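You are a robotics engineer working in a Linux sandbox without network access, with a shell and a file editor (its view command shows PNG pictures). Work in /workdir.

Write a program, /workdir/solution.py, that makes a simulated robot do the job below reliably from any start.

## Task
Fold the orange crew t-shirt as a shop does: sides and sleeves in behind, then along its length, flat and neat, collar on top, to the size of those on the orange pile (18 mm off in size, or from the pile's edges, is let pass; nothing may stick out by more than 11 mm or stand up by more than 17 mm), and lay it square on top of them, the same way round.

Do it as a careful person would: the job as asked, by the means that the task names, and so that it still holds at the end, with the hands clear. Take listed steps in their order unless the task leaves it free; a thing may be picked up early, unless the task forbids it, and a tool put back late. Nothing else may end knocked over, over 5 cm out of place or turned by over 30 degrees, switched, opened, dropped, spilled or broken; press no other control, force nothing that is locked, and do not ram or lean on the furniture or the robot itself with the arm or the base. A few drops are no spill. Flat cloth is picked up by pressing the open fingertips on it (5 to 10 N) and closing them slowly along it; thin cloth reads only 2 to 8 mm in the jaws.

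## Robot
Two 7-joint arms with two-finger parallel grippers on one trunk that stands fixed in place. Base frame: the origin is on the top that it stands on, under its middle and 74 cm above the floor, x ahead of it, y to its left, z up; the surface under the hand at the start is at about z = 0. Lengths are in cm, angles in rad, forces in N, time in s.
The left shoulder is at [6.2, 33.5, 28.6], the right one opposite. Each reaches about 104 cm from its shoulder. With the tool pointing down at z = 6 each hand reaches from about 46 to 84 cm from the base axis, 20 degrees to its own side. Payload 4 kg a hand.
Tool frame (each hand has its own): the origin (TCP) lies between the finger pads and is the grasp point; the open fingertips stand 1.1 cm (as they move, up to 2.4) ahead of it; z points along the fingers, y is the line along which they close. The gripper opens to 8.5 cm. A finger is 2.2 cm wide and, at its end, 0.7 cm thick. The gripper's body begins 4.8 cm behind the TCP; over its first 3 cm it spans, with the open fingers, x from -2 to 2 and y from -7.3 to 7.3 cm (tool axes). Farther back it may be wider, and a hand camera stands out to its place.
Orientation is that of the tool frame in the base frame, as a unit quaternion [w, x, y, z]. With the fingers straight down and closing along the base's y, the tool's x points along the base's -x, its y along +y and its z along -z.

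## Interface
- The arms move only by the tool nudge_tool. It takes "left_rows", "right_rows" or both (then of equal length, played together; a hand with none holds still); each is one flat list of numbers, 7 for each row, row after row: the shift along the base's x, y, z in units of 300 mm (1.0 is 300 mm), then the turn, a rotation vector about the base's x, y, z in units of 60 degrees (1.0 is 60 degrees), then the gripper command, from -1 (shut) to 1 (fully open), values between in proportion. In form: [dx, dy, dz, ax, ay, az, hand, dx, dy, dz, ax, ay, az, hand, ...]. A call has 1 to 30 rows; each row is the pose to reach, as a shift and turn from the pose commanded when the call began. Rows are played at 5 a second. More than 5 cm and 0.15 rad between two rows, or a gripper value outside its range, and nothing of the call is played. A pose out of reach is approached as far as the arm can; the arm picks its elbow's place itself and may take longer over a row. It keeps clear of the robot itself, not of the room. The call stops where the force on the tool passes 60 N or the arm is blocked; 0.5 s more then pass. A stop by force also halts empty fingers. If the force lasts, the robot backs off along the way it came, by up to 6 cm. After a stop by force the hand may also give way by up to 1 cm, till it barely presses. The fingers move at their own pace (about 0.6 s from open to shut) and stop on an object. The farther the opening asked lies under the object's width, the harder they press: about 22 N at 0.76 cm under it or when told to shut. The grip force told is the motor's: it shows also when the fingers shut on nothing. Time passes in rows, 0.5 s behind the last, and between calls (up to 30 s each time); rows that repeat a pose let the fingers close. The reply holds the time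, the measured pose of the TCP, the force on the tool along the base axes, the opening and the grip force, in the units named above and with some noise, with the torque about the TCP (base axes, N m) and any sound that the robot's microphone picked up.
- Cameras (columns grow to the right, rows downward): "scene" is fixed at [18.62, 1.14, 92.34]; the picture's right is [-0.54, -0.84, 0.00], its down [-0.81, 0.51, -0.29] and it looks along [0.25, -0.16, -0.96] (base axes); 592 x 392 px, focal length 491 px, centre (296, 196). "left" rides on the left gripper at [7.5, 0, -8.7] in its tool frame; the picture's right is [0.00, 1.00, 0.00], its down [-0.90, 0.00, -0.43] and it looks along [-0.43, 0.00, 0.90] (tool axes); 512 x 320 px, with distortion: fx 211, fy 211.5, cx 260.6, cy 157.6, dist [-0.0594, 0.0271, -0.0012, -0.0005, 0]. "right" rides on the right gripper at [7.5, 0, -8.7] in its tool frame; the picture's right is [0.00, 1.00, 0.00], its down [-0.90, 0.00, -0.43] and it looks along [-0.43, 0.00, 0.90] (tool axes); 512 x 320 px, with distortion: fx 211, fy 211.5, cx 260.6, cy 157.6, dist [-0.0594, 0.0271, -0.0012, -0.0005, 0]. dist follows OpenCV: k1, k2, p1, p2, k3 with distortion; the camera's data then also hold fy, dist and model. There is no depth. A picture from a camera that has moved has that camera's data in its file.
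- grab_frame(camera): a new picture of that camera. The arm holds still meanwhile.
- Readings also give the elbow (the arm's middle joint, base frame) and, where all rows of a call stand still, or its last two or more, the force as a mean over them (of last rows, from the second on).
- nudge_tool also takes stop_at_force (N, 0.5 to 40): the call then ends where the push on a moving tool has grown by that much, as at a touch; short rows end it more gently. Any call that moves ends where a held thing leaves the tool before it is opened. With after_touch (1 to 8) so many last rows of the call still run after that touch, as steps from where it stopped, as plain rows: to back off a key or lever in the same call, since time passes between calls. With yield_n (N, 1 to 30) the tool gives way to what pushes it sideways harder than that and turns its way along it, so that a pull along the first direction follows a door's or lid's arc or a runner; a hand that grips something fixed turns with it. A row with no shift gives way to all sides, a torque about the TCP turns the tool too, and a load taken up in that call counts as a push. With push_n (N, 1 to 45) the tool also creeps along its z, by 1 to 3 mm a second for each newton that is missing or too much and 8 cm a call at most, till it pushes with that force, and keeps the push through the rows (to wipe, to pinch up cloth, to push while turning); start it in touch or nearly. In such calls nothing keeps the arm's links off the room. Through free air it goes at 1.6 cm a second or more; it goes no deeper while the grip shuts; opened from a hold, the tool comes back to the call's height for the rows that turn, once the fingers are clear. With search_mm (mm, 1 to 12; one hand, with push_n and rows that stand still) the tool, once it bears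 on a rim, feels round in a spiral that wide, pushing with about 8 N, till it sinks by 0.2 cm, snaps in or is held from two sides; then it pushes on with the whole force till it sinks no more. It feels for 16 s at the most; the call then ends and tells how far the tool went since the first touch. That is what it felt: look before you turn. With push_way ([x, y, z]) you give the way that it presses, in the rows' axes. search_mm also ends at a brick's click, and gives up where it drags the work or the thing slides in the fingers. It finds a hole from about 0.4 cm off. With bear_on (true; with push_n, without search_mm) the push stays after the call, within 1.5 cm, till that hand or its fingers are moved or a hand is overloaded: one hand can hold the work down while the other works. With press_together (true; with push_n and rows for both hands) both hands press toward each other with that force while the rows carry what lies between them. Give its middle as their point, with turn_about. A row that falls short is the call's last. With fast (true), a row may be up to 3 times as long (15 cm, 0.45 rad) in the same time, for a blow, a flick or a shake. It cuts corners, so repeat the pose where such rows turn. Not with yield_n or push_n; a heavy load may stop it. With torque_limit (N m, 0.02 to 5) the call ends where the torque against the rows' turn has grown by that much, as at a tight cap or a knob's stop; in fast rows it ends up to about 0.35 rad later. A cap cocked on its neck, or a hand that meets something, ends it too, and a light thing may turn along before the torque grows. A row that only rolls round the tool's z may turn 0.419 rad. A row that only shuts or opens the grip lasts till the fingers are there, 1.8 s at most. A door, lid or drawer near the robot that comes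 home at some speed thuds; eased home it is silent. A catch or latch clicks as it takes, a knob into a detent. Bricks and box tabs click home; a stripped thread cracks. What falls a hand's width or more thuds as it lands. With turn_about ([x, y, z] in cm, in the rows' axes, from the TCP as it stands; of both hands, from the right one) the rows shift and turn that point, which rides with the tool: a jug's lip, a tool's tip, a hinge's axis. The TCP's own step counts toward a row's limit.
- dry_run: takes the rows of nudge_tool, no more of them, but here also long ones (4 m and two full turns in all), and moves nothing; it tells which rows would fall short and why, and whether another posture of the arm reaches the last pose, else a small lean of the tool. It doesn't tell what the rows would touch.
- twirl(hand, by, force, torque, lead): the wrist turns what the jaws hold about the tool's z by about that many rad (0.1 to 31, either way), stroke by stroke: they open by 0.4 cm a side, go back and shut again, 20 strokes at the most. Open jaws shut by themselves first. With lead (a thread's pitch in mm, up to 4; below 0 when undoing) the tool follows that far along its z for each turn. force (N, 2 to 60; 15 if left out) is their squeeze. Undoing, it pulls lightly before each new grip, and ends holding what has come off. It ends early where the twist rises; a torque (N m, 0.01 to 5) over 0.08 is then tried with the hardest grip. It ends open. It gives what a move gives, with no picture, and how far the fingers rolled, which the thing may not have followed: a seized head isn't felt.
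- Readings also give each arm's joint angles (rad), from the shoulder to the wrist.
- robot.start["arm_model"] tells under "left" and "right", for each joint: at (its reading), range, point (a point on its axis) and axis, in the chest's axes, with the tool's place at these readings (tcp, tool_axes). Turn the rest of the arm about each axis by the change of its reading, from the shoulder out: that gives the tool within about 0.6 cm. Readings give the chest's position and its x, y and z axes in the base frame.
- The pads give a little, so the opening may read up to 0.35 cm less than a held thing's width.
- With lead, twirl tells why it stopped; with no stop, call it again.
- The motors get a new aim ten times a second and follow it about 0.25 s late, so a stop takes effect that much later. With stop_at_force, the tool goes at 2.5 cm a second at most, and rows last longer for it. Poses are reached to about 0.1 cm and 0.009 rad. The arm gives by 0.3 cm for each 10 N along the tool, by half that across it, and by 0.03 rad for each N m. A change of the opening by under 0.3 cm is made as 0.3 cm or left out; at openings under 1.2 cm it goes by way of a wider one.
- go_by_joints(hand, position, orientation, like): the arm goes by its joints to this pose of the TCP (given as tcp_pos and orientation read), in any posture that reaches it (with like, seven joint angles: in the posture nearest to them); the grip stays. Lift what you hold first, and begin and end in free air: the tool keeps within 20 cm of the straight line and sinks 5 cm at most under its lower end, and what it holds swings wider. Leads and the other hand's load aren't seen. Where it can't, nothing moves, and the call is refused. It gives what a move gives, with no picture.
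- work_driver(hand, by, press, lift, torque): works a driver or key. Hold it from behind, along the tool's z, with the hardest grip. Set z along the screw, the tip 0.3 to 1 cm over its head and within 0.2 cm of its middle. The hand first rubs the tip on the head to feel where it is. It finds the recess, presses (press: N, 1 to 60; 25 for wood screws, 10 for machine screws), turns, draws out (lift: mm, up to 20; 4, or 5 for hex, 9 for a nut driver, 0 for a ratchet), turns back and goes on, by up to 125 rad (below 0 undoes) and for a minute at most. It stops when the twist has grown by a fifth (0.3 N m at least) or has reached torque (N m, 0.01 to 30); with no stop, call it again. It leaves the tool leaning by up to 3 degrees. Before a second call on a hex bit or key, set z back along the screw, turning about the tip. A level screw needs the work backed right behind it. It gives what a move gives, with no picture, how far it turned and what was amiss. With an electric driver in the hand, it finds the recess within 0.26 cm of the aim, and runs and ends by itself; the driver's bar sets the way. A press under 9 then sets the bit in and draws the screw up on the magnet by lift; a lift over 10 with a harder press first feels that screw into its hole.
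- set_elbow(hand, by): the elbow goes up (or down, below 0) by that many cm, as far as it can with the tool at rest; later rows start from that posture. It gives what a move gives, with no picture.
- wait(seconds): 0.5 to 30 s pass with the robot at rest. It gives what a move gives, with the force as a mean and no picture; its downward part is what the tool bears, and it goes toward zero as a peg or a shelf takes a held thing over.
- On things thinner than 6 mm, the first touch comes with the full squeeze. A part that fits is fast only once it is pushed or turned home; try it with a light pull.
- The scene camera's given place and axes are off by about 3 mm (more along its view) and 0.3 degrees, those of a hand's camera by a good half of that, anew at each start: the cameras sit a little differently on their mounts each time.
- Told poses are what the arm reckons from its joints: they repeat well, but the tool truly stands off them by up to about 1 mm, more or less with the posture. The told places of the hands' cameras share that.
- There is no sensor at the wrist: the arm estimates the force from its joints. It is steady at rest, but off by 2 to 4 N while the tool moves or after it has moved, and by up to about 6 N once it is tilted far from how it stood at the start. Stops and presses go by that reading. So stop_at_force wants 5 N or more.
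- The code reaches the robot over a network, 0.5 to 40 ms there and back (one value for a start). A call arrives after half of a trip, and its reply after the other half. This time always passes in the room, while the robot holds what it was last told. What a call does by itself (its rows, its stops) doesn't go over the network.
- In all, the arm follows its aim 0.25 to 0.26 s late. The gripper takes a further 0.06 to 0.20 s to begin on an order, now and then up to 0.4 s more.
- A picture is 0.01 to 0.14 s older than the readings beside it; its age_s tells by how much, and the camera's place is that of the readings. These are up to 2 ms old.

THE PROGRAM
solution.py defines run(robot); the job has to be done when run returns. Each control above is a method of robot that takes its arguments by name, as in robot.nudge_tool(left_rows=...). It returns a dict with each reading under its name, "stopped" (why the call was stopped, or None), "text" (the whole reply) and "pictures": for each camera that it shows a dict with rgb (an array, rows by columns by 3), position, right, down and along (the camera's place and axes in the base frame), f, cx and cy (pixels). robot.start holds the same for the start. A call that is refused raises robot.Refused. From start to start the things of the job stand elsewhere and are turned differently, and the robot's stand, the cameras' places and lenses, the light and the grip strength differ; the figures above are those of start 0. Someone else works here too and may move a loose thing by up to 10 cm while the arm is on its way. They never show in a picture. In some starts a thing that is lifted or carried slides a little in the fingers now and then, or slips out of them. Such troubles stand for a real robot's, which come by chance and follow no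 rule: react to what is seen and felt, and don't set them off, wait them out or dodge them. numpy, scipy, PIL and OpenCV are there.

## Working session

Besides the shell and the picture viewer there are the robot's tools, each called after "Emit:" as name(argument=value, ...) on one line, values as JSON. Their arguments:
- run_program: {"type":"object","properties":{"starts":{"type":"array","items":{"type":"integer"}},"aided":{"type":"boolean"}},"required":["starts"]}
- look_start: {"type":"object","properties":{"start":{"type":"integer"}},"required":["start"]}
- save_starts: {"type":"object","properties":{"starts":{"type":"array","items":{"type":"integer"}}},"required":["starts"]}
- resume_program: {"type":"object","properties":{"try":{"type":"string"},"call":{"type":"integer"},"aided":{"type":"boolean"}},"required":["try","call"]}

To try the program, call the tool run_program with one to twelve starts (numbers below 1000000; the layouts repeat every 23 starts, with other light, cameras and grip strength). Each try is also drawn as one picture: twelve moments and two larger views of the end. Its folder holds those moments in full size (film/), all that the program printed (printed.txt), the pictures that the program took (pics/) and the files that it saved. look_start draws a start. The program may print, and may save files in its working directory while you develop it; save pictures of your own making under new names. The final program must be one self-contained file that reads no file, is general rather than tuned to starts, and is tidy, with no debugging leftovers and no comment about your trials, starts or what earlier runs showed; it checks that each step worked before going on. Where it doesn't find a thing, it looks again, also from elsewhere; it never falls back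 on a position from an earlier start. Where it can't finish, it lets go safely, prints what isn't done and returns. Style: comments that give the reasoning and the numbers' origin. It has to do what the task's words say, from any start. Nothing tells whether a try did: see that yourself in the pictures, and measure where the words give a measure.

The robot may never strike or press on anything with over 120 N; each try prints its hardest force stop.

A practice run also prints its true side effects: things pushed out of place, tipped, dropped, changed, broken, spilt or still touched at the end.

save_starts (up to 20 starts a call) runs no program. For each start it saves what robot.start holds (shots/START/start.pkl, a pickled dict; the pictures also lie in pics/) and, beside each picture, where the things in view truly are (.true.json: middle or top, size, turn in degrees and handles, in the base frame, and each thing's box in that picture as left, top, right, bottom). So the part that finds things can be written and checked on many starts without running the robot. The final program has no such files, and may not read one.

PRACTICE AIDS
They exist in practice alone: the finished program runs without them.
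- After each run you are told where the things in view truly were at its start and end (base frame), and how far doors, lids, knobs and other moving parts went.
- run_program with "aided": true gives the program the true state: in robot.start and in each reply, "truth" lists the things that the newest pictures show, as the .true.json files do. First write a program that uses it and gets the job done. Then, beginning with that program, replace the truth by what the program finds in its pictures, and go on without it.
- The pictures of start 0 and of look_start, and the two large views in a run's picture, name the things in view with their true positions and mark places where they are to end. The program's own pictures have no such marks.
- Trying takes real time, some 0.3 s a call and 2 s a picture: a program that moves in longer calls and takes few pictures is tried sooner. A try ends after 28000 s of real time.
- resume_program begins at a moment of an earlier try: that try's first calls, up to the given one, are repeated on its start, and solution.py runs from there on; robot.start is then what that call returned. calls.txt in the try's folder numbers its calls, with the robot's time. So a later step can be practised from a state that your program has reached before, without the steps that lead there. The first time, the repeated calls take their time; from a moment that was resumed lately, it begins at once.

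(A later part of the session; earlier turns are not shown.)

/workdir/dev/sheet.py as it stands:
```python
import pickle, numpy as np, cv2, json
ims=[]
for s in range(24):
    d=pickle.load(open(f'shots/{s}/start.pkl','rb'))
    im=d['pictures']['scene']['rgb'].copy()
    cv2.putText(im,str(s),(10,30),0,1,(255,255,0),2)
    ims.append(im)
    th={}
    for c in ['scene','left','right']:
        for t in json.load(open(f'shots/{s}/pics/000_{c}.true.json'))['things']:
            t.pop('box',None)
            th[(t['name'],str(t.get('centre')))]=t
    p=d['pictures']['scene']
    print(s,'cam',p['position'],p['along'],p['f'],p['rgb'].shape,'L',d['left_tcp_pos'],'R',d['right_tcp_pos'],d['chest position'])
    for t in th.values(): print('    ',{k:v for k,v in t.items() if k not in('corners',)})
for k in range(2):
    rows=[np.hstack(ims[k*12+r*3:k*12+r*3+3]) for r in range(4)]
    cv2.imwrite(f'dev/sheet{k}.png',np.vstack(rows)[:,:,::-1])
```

View /workdir/dev/sheet0.png

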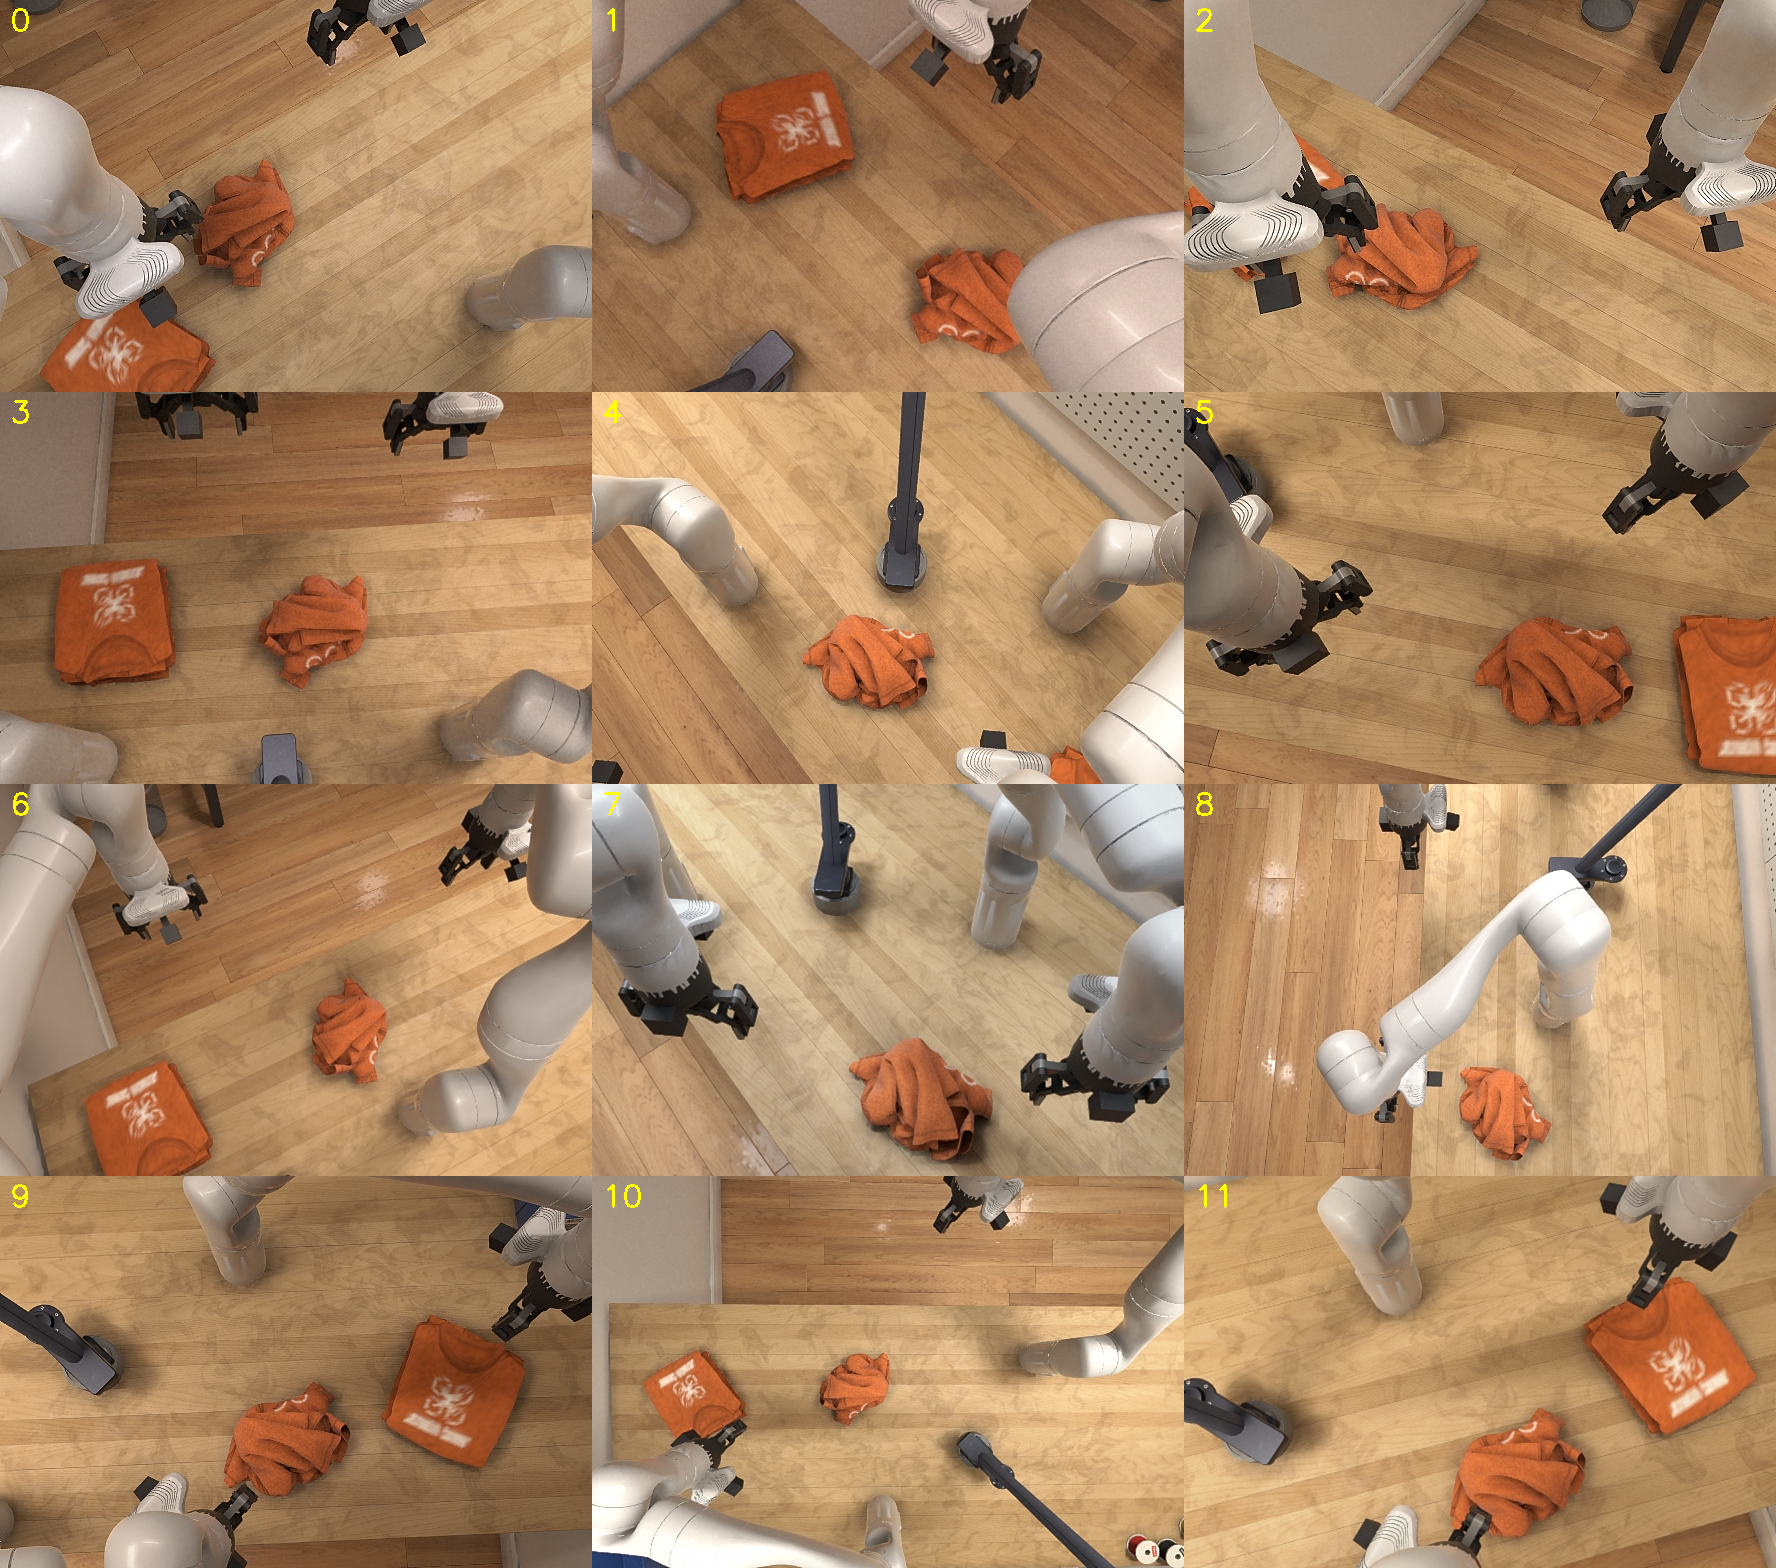

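View /workdir/dev/sheet1.png

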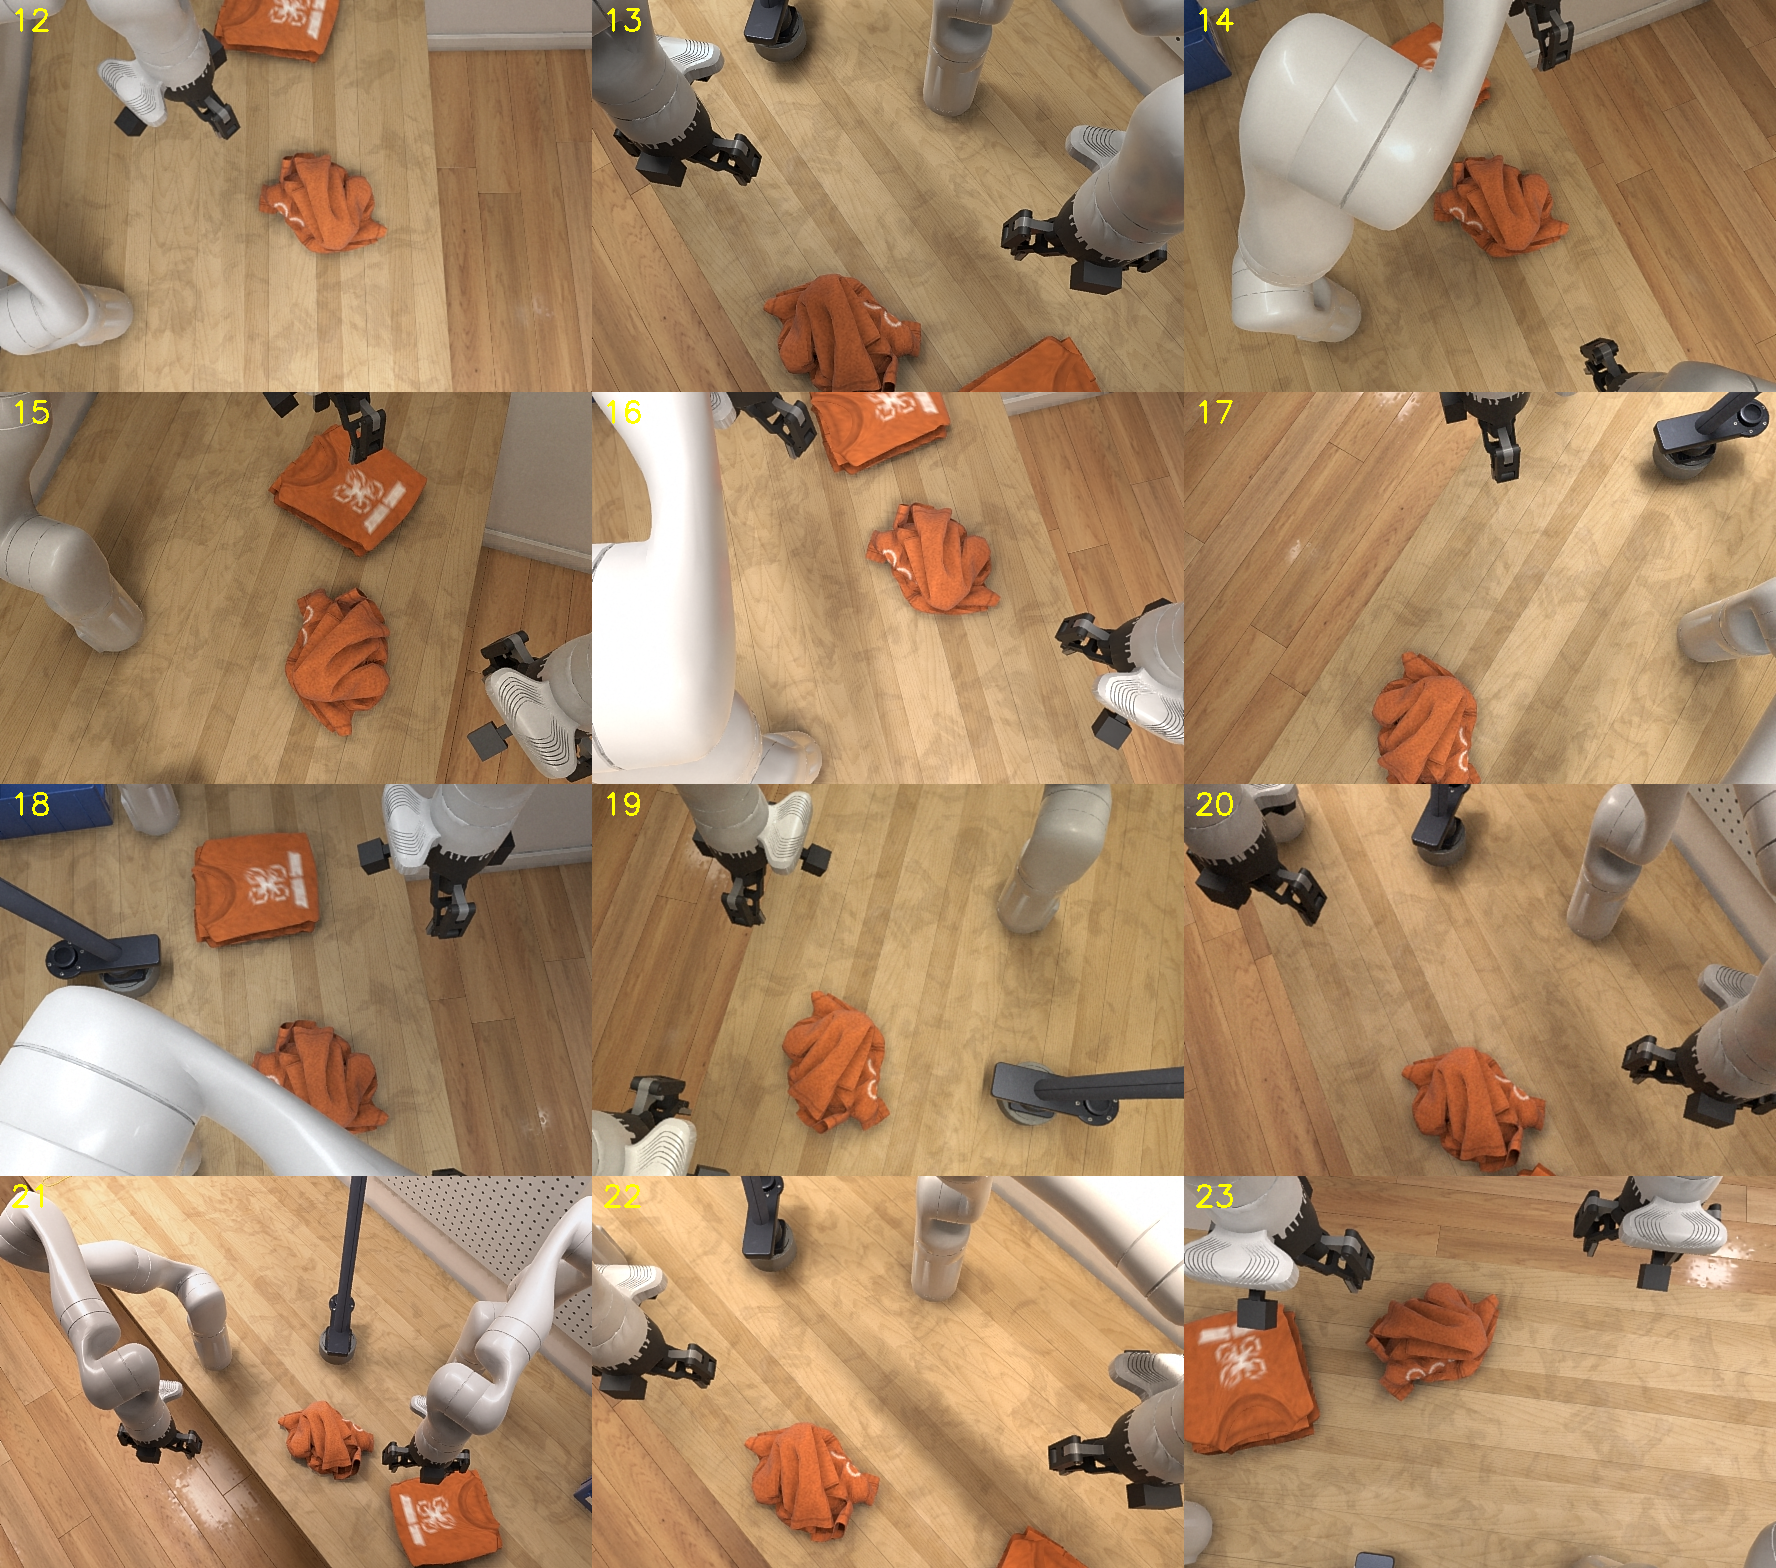

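```bash
cd /workdir; cat > solution.py <<'E'
import os, time, numpy as np
from scipy.spatial.transform import Rotation as Rot
def run(robot):
    print(os.getcwd(), os.listdir('.'), os.path.exists('/workdir/dev/sheet.py'), os.cpu_count())
    st=robot.start
    print(st.get('truth'))
    cur={h:np.array(st[h+'_tcp_pos']) for h in('left','right')}
    grip={'left':1,'right':1}
    def go(h,p,g=None,step=4.5,**kw):
        p=np.array(p,float); d=p-cur[h]; n=max(1,int(np.ceil(np.linalg.norm(d)/step)))
        if g is not None: grip[h]=g
        rows=[]
        for i in range(1,n+1): rows+=list(d*i/n/30)+[0,0,0,grip[h]]
        t=time.time(); r=robot.nudge_tool(**{h+'_rows':rows},**kw)
        print('real',round(time.time()-t,2),'sim',r['time'],r['stopped'],r[h+'_tcp_pos'],r[h+'_wrist_force'],r[h+'_opening'],list(r['pictures']))
        cur[h]=p if not r['stopped'] else np.array(r[h+'_tcp_pos'])
        return r
    def pic(c):
        t=time.time(); r=robot.grab_frame(camera=c); print('pic',c,round(time.time()-t,2),r['time'],r.get('truth')); return r
    r=go('left',[36,-2,20]); print(r['text'])
    pic('left')
    go('left',[43,-2,15])
    pic('left')
    go('left',[43,-2,4])
    go('left',[43,-2,4],-1)
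    go('left',[38,-2,30])
    pic('right')
    go('left',[38,-2,60])
    pic('right');pic('scene');pic('left')
    t=time.time(); r=robot.wait(seconds=3); print(time.time()-t, r['text'])
E
```

```text
(no output)
```

Emit:
run_program(starts=[0], aided=true)

```text
start 0: the program crashed; ended at 2 s after 2 calls; force stops 0; side effects: none; picture: runs/003_start0/film.png
truly, at the start (base frame, cm): orange crew t-shirt middle [42.4, -1.8, 3.0], its own corners (two of the hem, then the upper outer ends) [[50.2, -3.7, 0.2], [43.5, 1.1, 0.5], [43.5, 6.8, 0.1], [48.0, -10.6, 0.1]], the middle of its top edge [32.5, 0.6, 0.9], 18% lying open; folded orange t-shirt middle [31.6, 28.5, 3.1], turned 113.0 degrees; folded orange t-shirt middle [30.8, 27.5, 1.0], turned 111.0 degrees
truly, at the end (base frame, cm): orange crew t-shirt middle [42.4, -1.8, 3.0], its own corners (two of the hem, then the upper outer ends) [[50.2, -3.7, 0.2], [43.5, 1.1, 0.5], [43.5, 6.8, 0.1], [48.0, -10.6, 0.1]], the middle of its top edge [32.5, 0.6, 0.9], 18% lying open; folded orange t-shirt middle [31.6, 28.5, 3.1], turned 113.0 degrees; folded orange t-shirt middle [30.8, 27.5, 1.0], turned 111.0 degrees
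/workdir/runs/003_start0 ['.link', 'solution.py', 'printed.txt', 'pics'] True 2
[{'name': 'orange crew t-shirt', 'centre': [42.4, -1.8, 3.0], 'corners': [[51.8, -11.2, 1.5], [43.3, 8.8, 1.3], [31.0, 1.8, 0.6], [42.4, -11.8, 0.9]], 'top_z': 8.8, 'own_corners': [[50.2, -3.7, 0.2], [43.5, 1.1, 0.5], [43.5, 6.8, 0.1], [48.0, -10.6, 0.1]], 'lies_open': 0.18, 'neck': [32.5, 0.6, 0.9]}, {'name': 'folded orange t-shirt', 'centre': [31.6, 28.5, 3.1], 'size': [21.5, 24.4, 2.1], 'yaw': 113.0, 'tilt': 0, 'foot_top_z': [2.1, 4.1]}, {'name': 'folded orange t-shirt', 'centre': [30.8, 27.5, 1.0], 'size': [21.5, 24.4, 2.1], 'yaw': 111.0, 'tilt': 0, 'foot_top_z': [-0.2, 2.2]}]
real 1.65 sim 1.6 None [35.99, -1.97, 19.96] [-1.0, 0.0, -0.6] 8.51 []
time: 1.6
left_tcp_pos: [35.99, -1.97, 19.96]
left_orientation: [0.0, 0.0, 1.0, 0.002]
left_wrist_force: [-1.0, 0.0, -0.6]
left_ft_torque: [-0.28, 0.03, -0.11]
left_opening: 8.51
left_finger_force: 0.1
left_joint angles: [0.609, 0.494, -0.377, 1.609, 0.201, 1.079, 2.1]
left_elbow: [22.5, 22.19, 65.72]
right_tcp_pos: [47.51, -26.39, 35.16]
right_orientation: [0.001, 0.001, 1.0, 0.0]
right_wrist_force: [-0.4, 0.1, 0.6]
right_ft_torque: [0.0, -0.04, 0.03]
right_opening: 8.51
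right_finger_force: 0.0
right_joint angles: [-0.602, 0.534, -1.297, 1.388, 0.513, 1.592, 2.499]
right_elbow: [22.6, -45.68, 65.09]
left joints allow a turn about the tool's z of: [1.745, -6.283]
chest position: [-0.02, 0.01, 28.57]
chest axes: [[1.0, 0.0, 0.0], [0.0, 1.0, 0.0], [0.0, 0.0, 1.0]]
Traceback (most recent call last):
  File "solution.py", line 21, in run
    pic('left')
    ~~~^^^^^^^^
  File "solution.py", line 19, in pic
    t=time.time(); r=robot.grab_frame(camera=c); print('pic',c,round(time.time()-t,2),r['time'],r.get('truth')); return r
                                                                                      ~^^^^^^^^
KeyError: 'time'
```

```bash
cd /workdir; sed -i "s/r\['time'\],r.get('truth')/list(r),r['text'],r.get('truth',[None])[:1]/" solution.py
```

```text
(no output)
```

Emit:
run_program(starts=[0], aided=true)

```text
start 0: the program ran to its end; ended at 15 s after 13 calls; force stops 0; side effects: crew tee is still touched; picture: runs/004_start0/film.png
truly, at the start (base frame, cm): orange crew t-shirt middle [42.4, -1.8, 3.0], its own corners (two of the hem, then the upper outer ends) [[50.2, -3.7, 0.2], [43.5, 1.1, 0.5], [43.5, 6.8, 0.1], [48.0, -10.6, 0.1]], the middle of its top edge [32.5, 0.6, 0.9], 18% lying open; folded orange t-shirt middle [31.6, 28.5, 3.1], turned 113.0 degrees; folded orange t-shirt middle [30.8, 27.5, 1.0], turned 111.0 degrees
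truly, at the end (base frame, cm): orange crew t-shirt middle [37.5, -1.8, 42.6], its own corners (two of the hem, then the upper outer ends) [[42.8, -2.3, 37.2], [39.3, -0.8, 41.6], [33.8, 4.7, 33.2], [39.9, -4.6, 26.6]], the middle of its top edge [31.5, -1.3, 32.3], 11% lying open
] 1.73 []
real 17.44 sim 8.8 None [37.97, -2.02, 30.02] [-0.4, 0.7, -3.1] 1.6 []
pic right 0.91 ['stopped', 'text', 'taken', 'truth', 'pictures'] taken [{'name': 'orange crew t-shirt', 'centre': [37.4, -1.8, 22.8], 'corners': [[47.9, -1.6, 24.0], [32.5, 6.1, 15.8], [31.4, -7.7, 14.1], [46.0, -5.1, 26.9]], 'top_z': 32.0, 'own_corners': [[42.9, -2.3, 17.5], [39.2, -0.8, 21.8], [34.0, 5.1, 13.6], [40.1, -4.0, 6.9]], 'lies_open': 0.11, 'neck': [31.5, -1.1, 12.5]}]
real 16.67 sim 11.1 None [37.97, -1.99, 49.89] [0.0, -1.2, -2.3] 1.6 []
pic right 0.88 ['stopped', 'text', 'taken', 'truth', 'pictures'] taken [{'name': 'orange crew t-shirt', 'centre': [37.5, -1.8, 42.6], 'corners': [[47.9, -1.7, 43.7], [32.3, 5.8, 35.3], [31.3, -7.8, 34.0], [46.0, -5.1, 46.8]], 'top_z': 51.8, 'own_corners': [[42.8, -2.4, 37.2], [39.3, -0.8, 41.6], [33.9, 4.8, 33.3], [40.0, -4.7, 26.7]], 'lies_open': 0.11, 'neck': [31.6, -1.4, 32.3]}]
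pic scene 1.01 ['stopped', 'text', 'taken', 'truth', 'pictures'] taken [{'name': 'orange crew t-shirt', 'centre': [37.5, -1.8, 42.6], 'corners': [[47.9, -1.7, 43.7], [32.4, 5.8, 35.3], [31.3, -7.8, 34.0], [46.0, -5.1, 46.8]], 'top_z': 51.8, 'own_corners': [[42.8, -2.4, 37.2], [39.3, -0.8, 41.6], [33.9, 4.7, 33.3], [40.0, -4.7, 26.6]], 'lies_open': 0.11, 'neck': [31.6, -1.4, 32.3]}]
pic left 0.91 ['stopped', 'text', 'taken', 'truth', 'pictures'] taken [{'name': 'orange crew t-shirt', 'centre': [37.5, -1.8, 42.6], 'corners': [[47.9, -1.7, 43.7], [32.3, 5.8, 35.3], [31.3, -7.8, 34.0], [46.0, -5.1, 46.8]], 'top_z': 51.8, 'own_corners': [[42.8, -2.3, 37.2], [39.3, -0.8, 41.6], [33.9, 4.7, 33.2], [40.0, -4.7, 26.6]], 'lies_open': 0.11, 'neck': [31.5, -1.3, 32.3]}]
23.761455059051514 time: 14.8
left_tcp_pos: [37.98, -1.98, 49.88]
left_orientation: [0.005, 0.002, 1.0, -0.004]
left_wrist_force: [0.0, -1.1, -2.3]
left_mean force: [-0.01, -1.14, -2.24]
left_ft_torque: [0.35, -0.1, -0.09]
left_opening: 1.6
left_finger_force: 19.1
left_joint angles: [0.787, 0.48, -0.11, 0.6, 0.061, 2.051, 2.288]
left_elbow: [20.1, 19.59, 65.91]
right_tcp_pos: [47.51, -26.39, 35.16]
right_orientation: [0.001, 0.001, 1.0, 0.0]
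right_wrist_force: [-0.2, 0.3, 0.4]
right_mean force: [-0.23, 0.38, 0.38]
right_ft_torque: [-0.01, 0.01, 0.04]
right_opening: 8.51
right_finger_force: 0.1
right_joint angles: [-0.602, 0.534, -1.297, 1.388, 0.513, 1.592, 2.499]
right_elbow: [22.6, -45.68, 65.09]
chest position: [-0.02, 0.01, 28.57]
chest axes: [[1.0, 0.0, 0.0], [0.0, 1.0, 0.0], [0.0, 0.0, 1.0]]
```

```bash
cd /workdir; ls -R runs/004_start0; cat runs/004_start0/calls.txt; grep real runs/004_start0/printed.txt
```

```text
runs/004_start0:
calls.txt
film
film.png
pics
printed.txt
solution.py

runs/004_start0/film:
00_0s.png
01_0s.png
02_7s.png
03_7s.png
04_7s.png
05_7s.png
06_11s.png
07_11s.png
08_11s.png
09_11s.png
10_15s.png
11_15s.png

runs/004_start0/pics:
000_left.json
000_left.png
000_right.json
000_right.png
000_scene.json
000_scene.png
002_left.json
002_left.png
004_left.json
004_left.png
009_right.json
009_right.png
011_right.json
011_right.png
012_scene.json
012_scene.png
013_left.json
013_left.png
1 1.6 s nudge_tool
2 1.6 s grab_frame
3 2.6 s nudge_tool
4 2.6 s grab_frame
5 3.7 s nudge_tool
6 6.9 s nudge_tool
7 8.8 s nudge_tool
8 8.9 s grab_frame
9 11.1 s nudge_tool
10 11.2 s grab_frame
11 11.2 s grab_frame
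12 11.2 s grab_frame
13 14.8 s wait
real 1.24 sim 1.6 None [35.99, -1.97, 19.96] [-1.0, 0.0, -0.6] 8.51 []
real 0.63 sim 2.6 None [43.01, -2.0, 14.95] [-2.1, -0.3, 0.5] 8.51 []
real 4.43 sim 3.7 None [42.99, -2.01, 3.99] [0.7, 0.2, 3.4] 8.51 []
real 28.22 sim 6.9 None [43.04, -2.01, 4.31] [0.2, -0.6, 5.9] 1.73 []
real 17.44 sim 8.8 None [37.97, -2.02, 30.02] [-0.4, 0.7, -3.1] 1.6 []
real 16.67 sim 11.1 None [37.97, -1.99, 49.89] [0.0, -1.2, -2.3] 1.6 []
```

View /workdir/runs/004_start0/film.png

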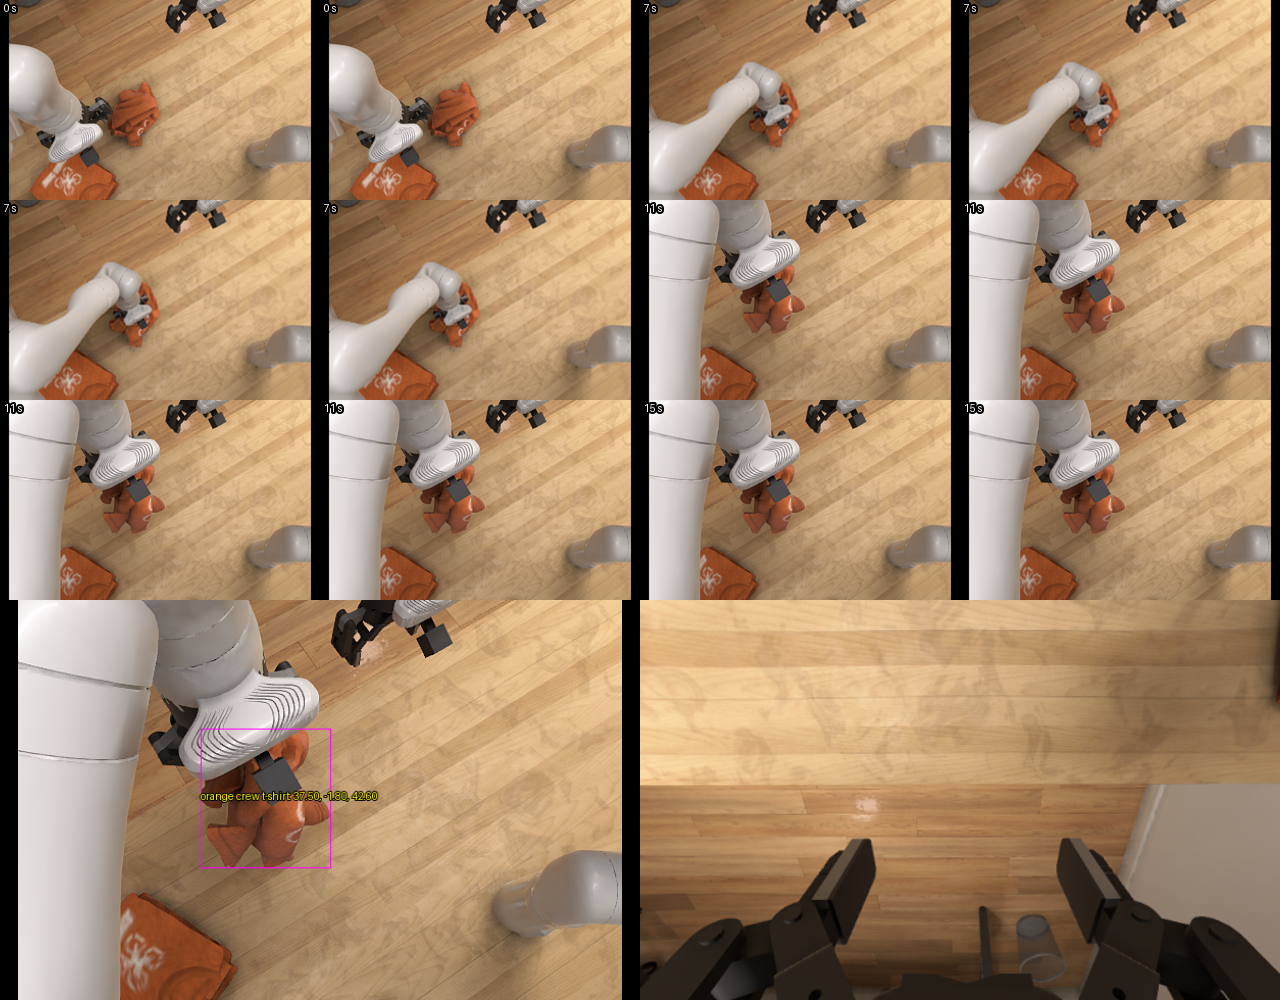

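View /workdir/dev/v.png

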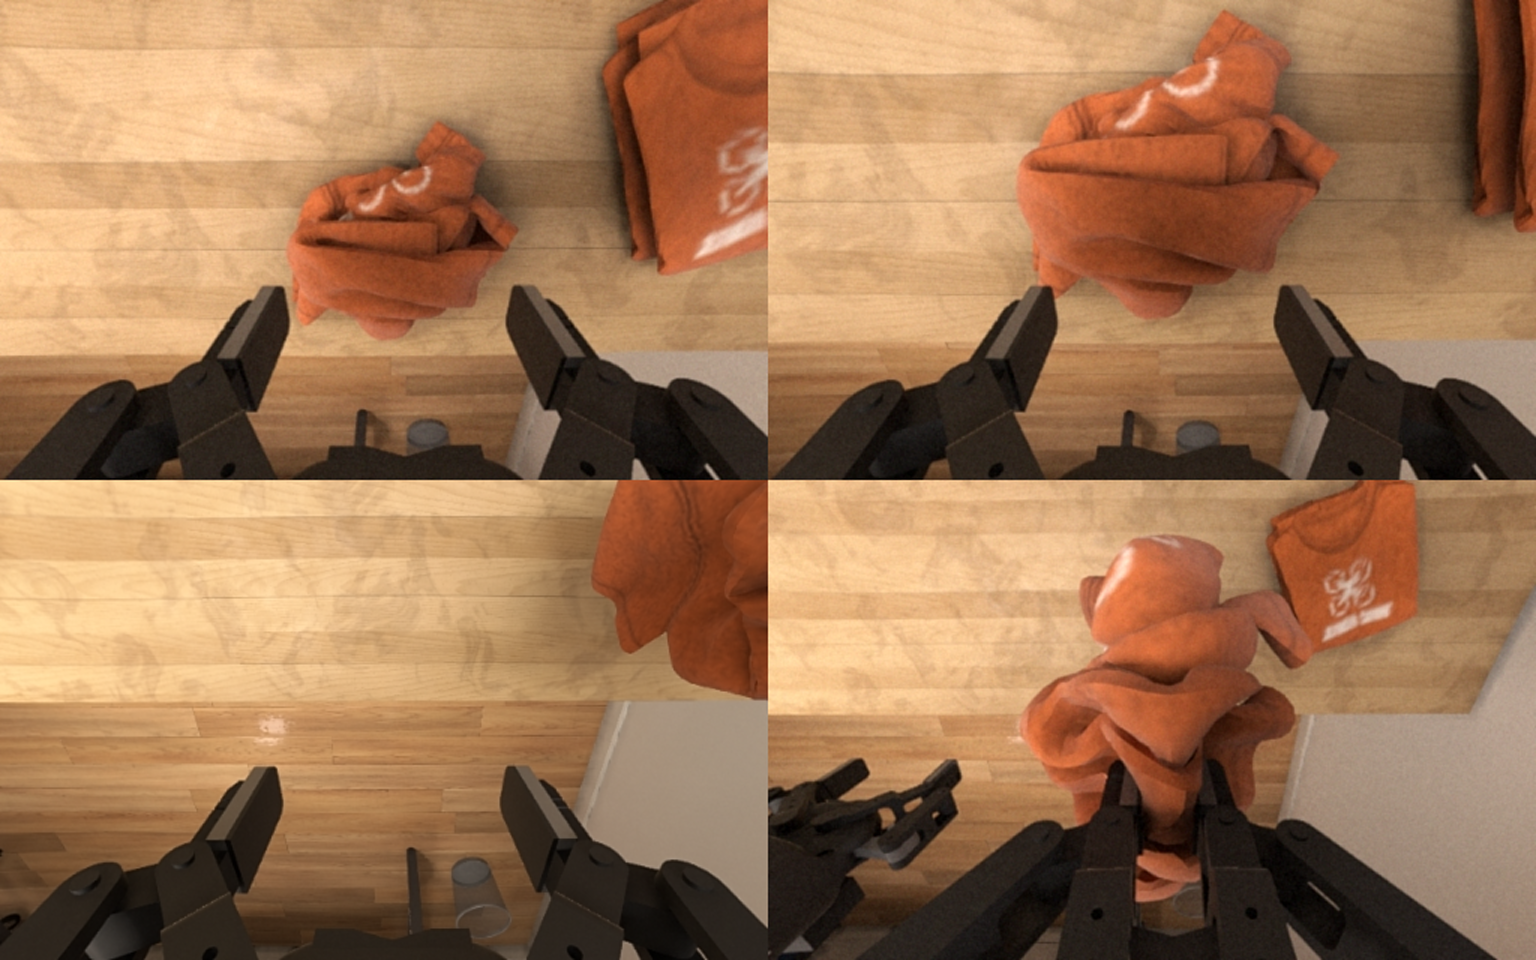

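```bash
cd /workdir; cat > dev/geo.py <<'E'
import numpy as np, cv2
def project(pic, P):
    P=np.asarray(P,float)
    d=P-pic['position']
    z=d@pic['along']; zz=np.where(z>1e-3,z,1e-3)
    x=d@pic['right']/zz; y=d@pic['down']/zz
    r2=x*x+y*y
    if 'dist' in pic:
        k1,k2,p1,p2,k3=pic['dist']
        r2c=np.minimum(r2,4)
        k=1+k1*r2c+k2*r2c**2+k3*r2c**3
        x,y=x*k+2*p1*x*y+p2*(r2+2*x*x), y*k+p1*(r2+2*y*y)+2*p2*x*y
    u=pic['f']*x+pic['cx']; v=pic.get('fy',pic['f'])*y+pic['cy']
    bad=(z<=1e-3)|(r2>4)
    return np.where(bad,-1e4,u),np.where(bad,-1e4,v)
def ortho(pic,x0,x1,y0,y1,res,z=0):
    # picture up = +x, left = +y
    xs=np.arange(x1,x0,-res); ys=np.arange(y1,y0,-res)
    X,Y=np.meshgrid(xs,ys,indexing='ij')
    u,v=project(pic,np.stack([X,Y,np.full_like(X,z)],-1))
    im=cv2.remap(pic['rgb'],u.astype('f4'),v.astype('f4'),cv2.INTER_LINEAR)
    h,w=pic['rgb'].shape[:2]
    return im,(u>=0)&(u<w-1)&(v>=0)&(v<h-1),u,v
E
cat > dev/maps.py <<'E'
import pickle,sys; sys.path.insert(0,'dev')
from geo import *
ims=[]
for s in range(24):
    d=pickle.load(open(f'shots/{s}/start.pkl','rb'))
    res=0.55; out=None
    for c in ['left','right','scene']:
        im,ok,u,v=ortho(d['pictures'][c],-40.,110.,-70.,100.,res)
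        if out is None: out=np.zeros_like(im)
        if c!='scene': ok&=(v<190)|((v<290)&(abs(u-260)<70))
        else:
            hsv=cv2.cvtColor(im,cv2.COLOR_RGB2HSV); ok&=(hsv[...,1]>60)|(out.sum(-1)==0)
        out[ok]=im[ok]
    px=lambda x,y:(int((100-y)/res),int((110-x)/res))
    for y in(33,-33):
        cv2.circle(out,px(6,y),int(5/res),(0,0,255),2); cv2.circle(out,px(6,y),int(70/res),(0,255,255),1)
    cv2.circle(out,px(0,0),int(5/res),(0,0,255),2)
    cv2.putText(out,str(s),(5,20),0,.7,(255,255,0),2)
    ims.append(out)
cv2.imwrite('dev/v.png',np.vstack([np.hstack(ims[r*6:r*6+6]) for r in range(4)])[:,:,::-1])
E
python3 dev/maps.py
```

```text
(no output)
```

View /workdir/dev/v.png

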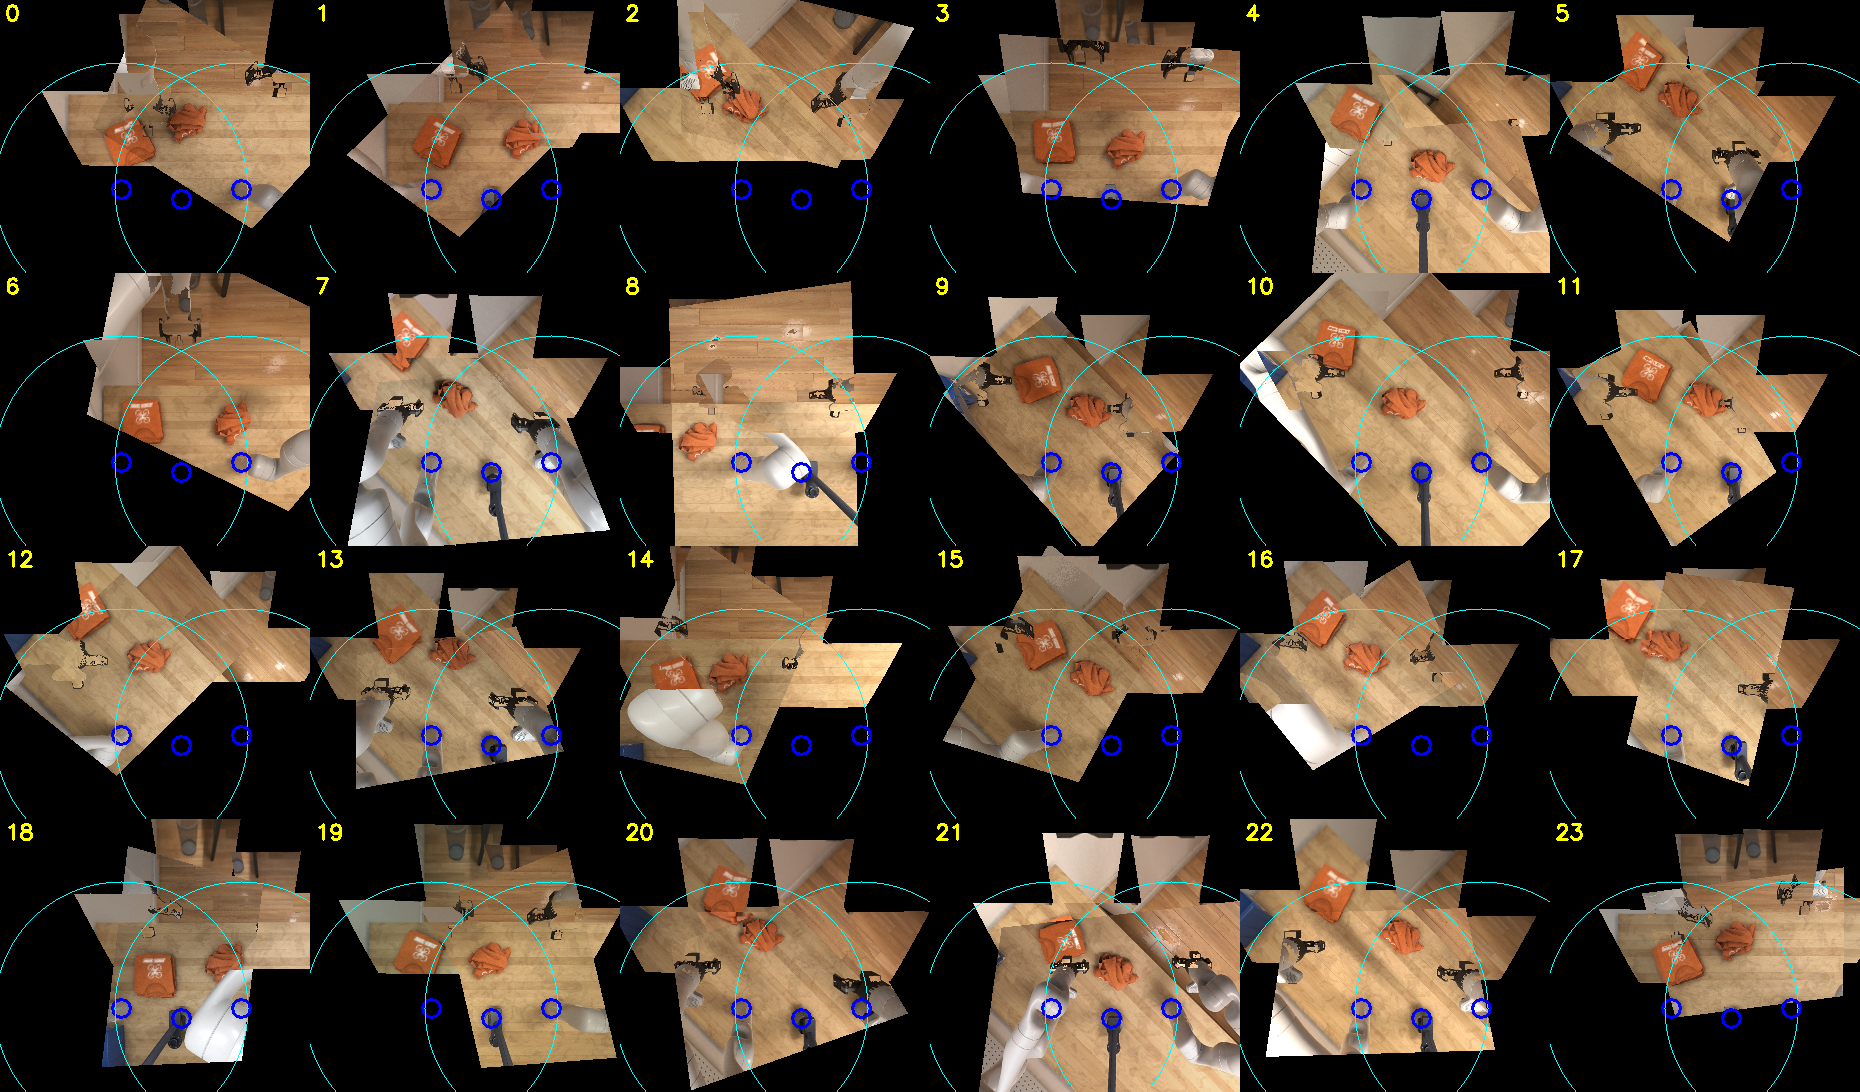

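```bash
cd /workdir; cat > dev/lib.py <<'E'
import time, pickle, numpy as np, cv2
from scipy.spatial.transform import Rotation as Rot
HANDS=('left','right')
def unit(v):
    v=np.asarray(v,float); return v/np.linalg.norm(v)
def frame(z,y):
    z=unit(z); y=np.asarray(y,float); y=unit(y-z*(y@z)); return np.column_stack([np.cross(y,z),y,z])
def rotz(a): return Rot.from_rotvec([0,0,np.radians(a)]).as_matrix()
def rot(axis,a): return Rot.from_rotvec(unit(axis)*np.radians(a)).as_matrix()
DOWN=frame([0,0,-1],[0,1,0])
def tip(w):
    s=-0.103+w/11.43
    return 1.1+5.715*(np.sqrt(1-s*s)-0.767)
def look_at(target,eye,up):
    """tool pose that puts the hand camera at eye looking at target; picture's top toward up"""
    a=unit(np.array(target,float)-eye); r=unit(np.cross(a,up)); d=np.cross(a,r)
    C=np.column_stack([r,d,a]); Ct=np.array([[0,1,0],[-.902,0,-.432],[-.432,0,.902]]).T
    R=C@np.linalg.inv(Ct); R=Rot.from_matrix(R).as_matrix()
    return np.array(eye,float)-R@[7.5,0,-8.7],R
class Rig:
    def __init__(s,robot,grips=None):
        s.robot=robot; s.r=robot.start; s.truth=s.r.get('truth'); s.n=0; s.pics=[]
        s.p={};s.R={};s.w={}
        for h in HANDS:
            s.sync(h); o=s.r[h+'_opening']; s.w[h]=0 if s.r[h+'_finger_force']>5 else min(o,8.5)
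    def meas(s,h):
        q=s.r[h+'_orientation']; return np.array(s.r[h+'_tcp_pos']),Rot.from_quat(q[1:]+q[:1]).as_matrix()
    def sync(s,h): s.p[h],s.R[h]=s.meas(h)
    def rows(s,paths,tag='',**kw):
        """paths: hand -> list of (p,R,w), one for each row"""
        n=len(next(iter(paths.values())))
        for i in range(0,n,30):
            a={}
            for h,path in paths.items():
                a[h+'_rows']=[float(x) for p,R,w in path[i:i+30] for x in [*((p-s.p[h])/30),*(Rot.from_matrix(R@s.R[h].T).as_rotvec()/(np.pi/3)),np.clip(w/4.25-1,-1,1)]]
            t=time.time(); s.r=s.robot.nudge_tool(**a,**kw); s.n+=1
            msg=''
            for h,path in paths.items():
                s.p[h],s.R[h],s.w[h]=path[i:i+30][-1]
                p,R=s.meas(h); e=np.linalg.norm(p-s.p[h]); ea=Rot.from_matrix(R@s.R[h].T).magnitude()
                if s.r['stopped'] or e>1 or ea>.08 or 'push_n' in kw: s.sync(h)
                msg+=f" {h[0]}:{np.round(p,1).tolist()} F{s.r[h+'_wrist_force']} o{s.r[h+'_opening']}"+(f" ERR {e:.1f} {ea:.2f} q{s.r[h+'_joint angles']}" if e>1 or ea>.08 else '')
            print(f"#{s.n} {tag} t={s.r['time']} real={time.time()-t:.0f}{msg} {s.r['stopped'] or ''}",flush=True)
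            if s.r['stopped']: return False
        return True
    def go(s,*legs,step=4.8,turn=.14,tag='',**kw):
        """each leg: dict hand -> (p,R,w) with None for unchanged; optional 'step','n'"""
        hs=[h for h in HANDS if any(h in l for l in legs)]
        cur={h:(s.p[h],s.R[h],s.w[h]) for h in hs}; paths={h:[] for h in hs}
        for l in legs:
            new={h:tuple(c if x is None else np.array(x,float) for x,c in zip(tuple(l.get(h,()))+(None,)*3,cur[h])) for h in hs}
            rv={h:Rot.from_matrix(new[h][1]@cur[h][1].T).as_rotvec() for h in hs}
            n=max([l.get('n',1)]+[int(np.ceil(max(np.linalg.norm(new[h][0]-cur[h][0])/l.get('step',step),np.linalg.norm(rv[h])/turn))) for h in hs])
            for h in hs:
                for k in range(1,n+1):
                    f=k/n; paths[h].append((cur[h][0]+(new[h][0]-cur[h][0])*f,Rot.from_rotvec(rv[h]*f).as_matrix()@cur[h][1],cur[h][2]+(new[h][2]-cur[h][2])*f))
            cur=new
        return s.rows(paths,tag=tag,**kw)
    def pic(s,c,tag=''):
        r=s.robot.grab_frame(camera=c); s.n+=1; p=r['pictures'][c]; s.pics.append((tag,c,p))
        t=[x for x in r.get('truth',[]) if 'crew' in x['name']]
        if t: s.shirt=t[0]
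        print(f'#{s.n} pic {c} {tag}',{k:t[0][k] for k in('own_corners','neck','lies_open','top_z')} if t else '',flush=True)
        return p
    def sheet(s,name='sheet.png',cols=3):
        ims=[]
        for tag,c,p in s.pics:
            im=np.zeros((392,592,3),'u1'); a=p['rgb']
            if a.shape[1]!=592: a=cv2.resize(a,(592,370),interpolation=cv2.INTER_CUBIC)
            im[:a.shape[0]]=a; cv2.putText(im,f'{c} {tag}',(4,16),0,.55,(255,255,0),2); ims.append(im)
        while len(ims)%cols: ims.append(np.zeros_like(ims[0]))
        cv2.imwrite(name,np.vstack([np.hstack(ims[i:i+cols]) for i in range(0,len(ims),cols)])[:,:,::-1])
        pickle.dump(s.pics,open('pics.pkl','wb'))
E
cat > solution.py <<'E'
import sys; sys.path.insert(0,'/workdir/dev')
from lib import *
def run(robot):
    g=Rig(robot); print('clock',time.ctime())
    try: body(g)
    finally: g.sheet(); print('clock',time.ctime())
def body(g):
    sh=[t for t in g.truth if 'crew' in t['name']][0]
    c=np.array(sh['centre']); oc=np.array(sh['own_corners'])
    A,B=oc[2],oc[3]
    if A[1]<B[1]: A,B=B,A
    tgt={}
    for h,P in(('left',A),('right',B)):
        d=P-c; d[2]=0; d=unit(d)
        sgn=1 if h=='left' else -1
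        out=unit([0,sgn,0])
        R=frame(-out*np.sin(.3)+np.array([0,0,-np.cos(.3)]),[0,1,0])
        R=frame([0,0,-1],d*sgn)
        tgt[h]=(np.array([P[0],P[1],0])+d*-0.3,R)
    w=4.
    g.go({h:(tgt[h][0]+[0,0,14],tgt[h][1],w) for h in HANDS},tag='above')
    g.pic('left');g.pic('right')
    g.go({h:(tgt[h][0]+[0,0,tip(w)+1],) for h in HANDS},{**{h:(tgt[h][0]+[0,0,tip(w)],) for h in HANDS},'n':2},tag='down')
    g.pic('left');g.pic('right')
    g.go({**{h:(None,None,0) for h in HANDS},'n':6},push_n=7,tag='pinch')
    g.pic('left');g.pic('right')
    m=np.array([38,0,45.])
    g.go({h:(g.p[h]+[0,0,15],) for h in HANDS},{'left':(m+[0,22,0],DOWN),'right':(m-[0,22,0],DOWN)},tag='lift')
    g.pic('left');g.pic('right');g.pic('scene')
    g.go({'left':(m+[0,28,0],DOWN),'right':(m-[0,28,0],DOWN),'step':2},tag='spread')
    g.pic('left');g.pic('right');g.pic('scene')
E
```

```text
(no output)
```

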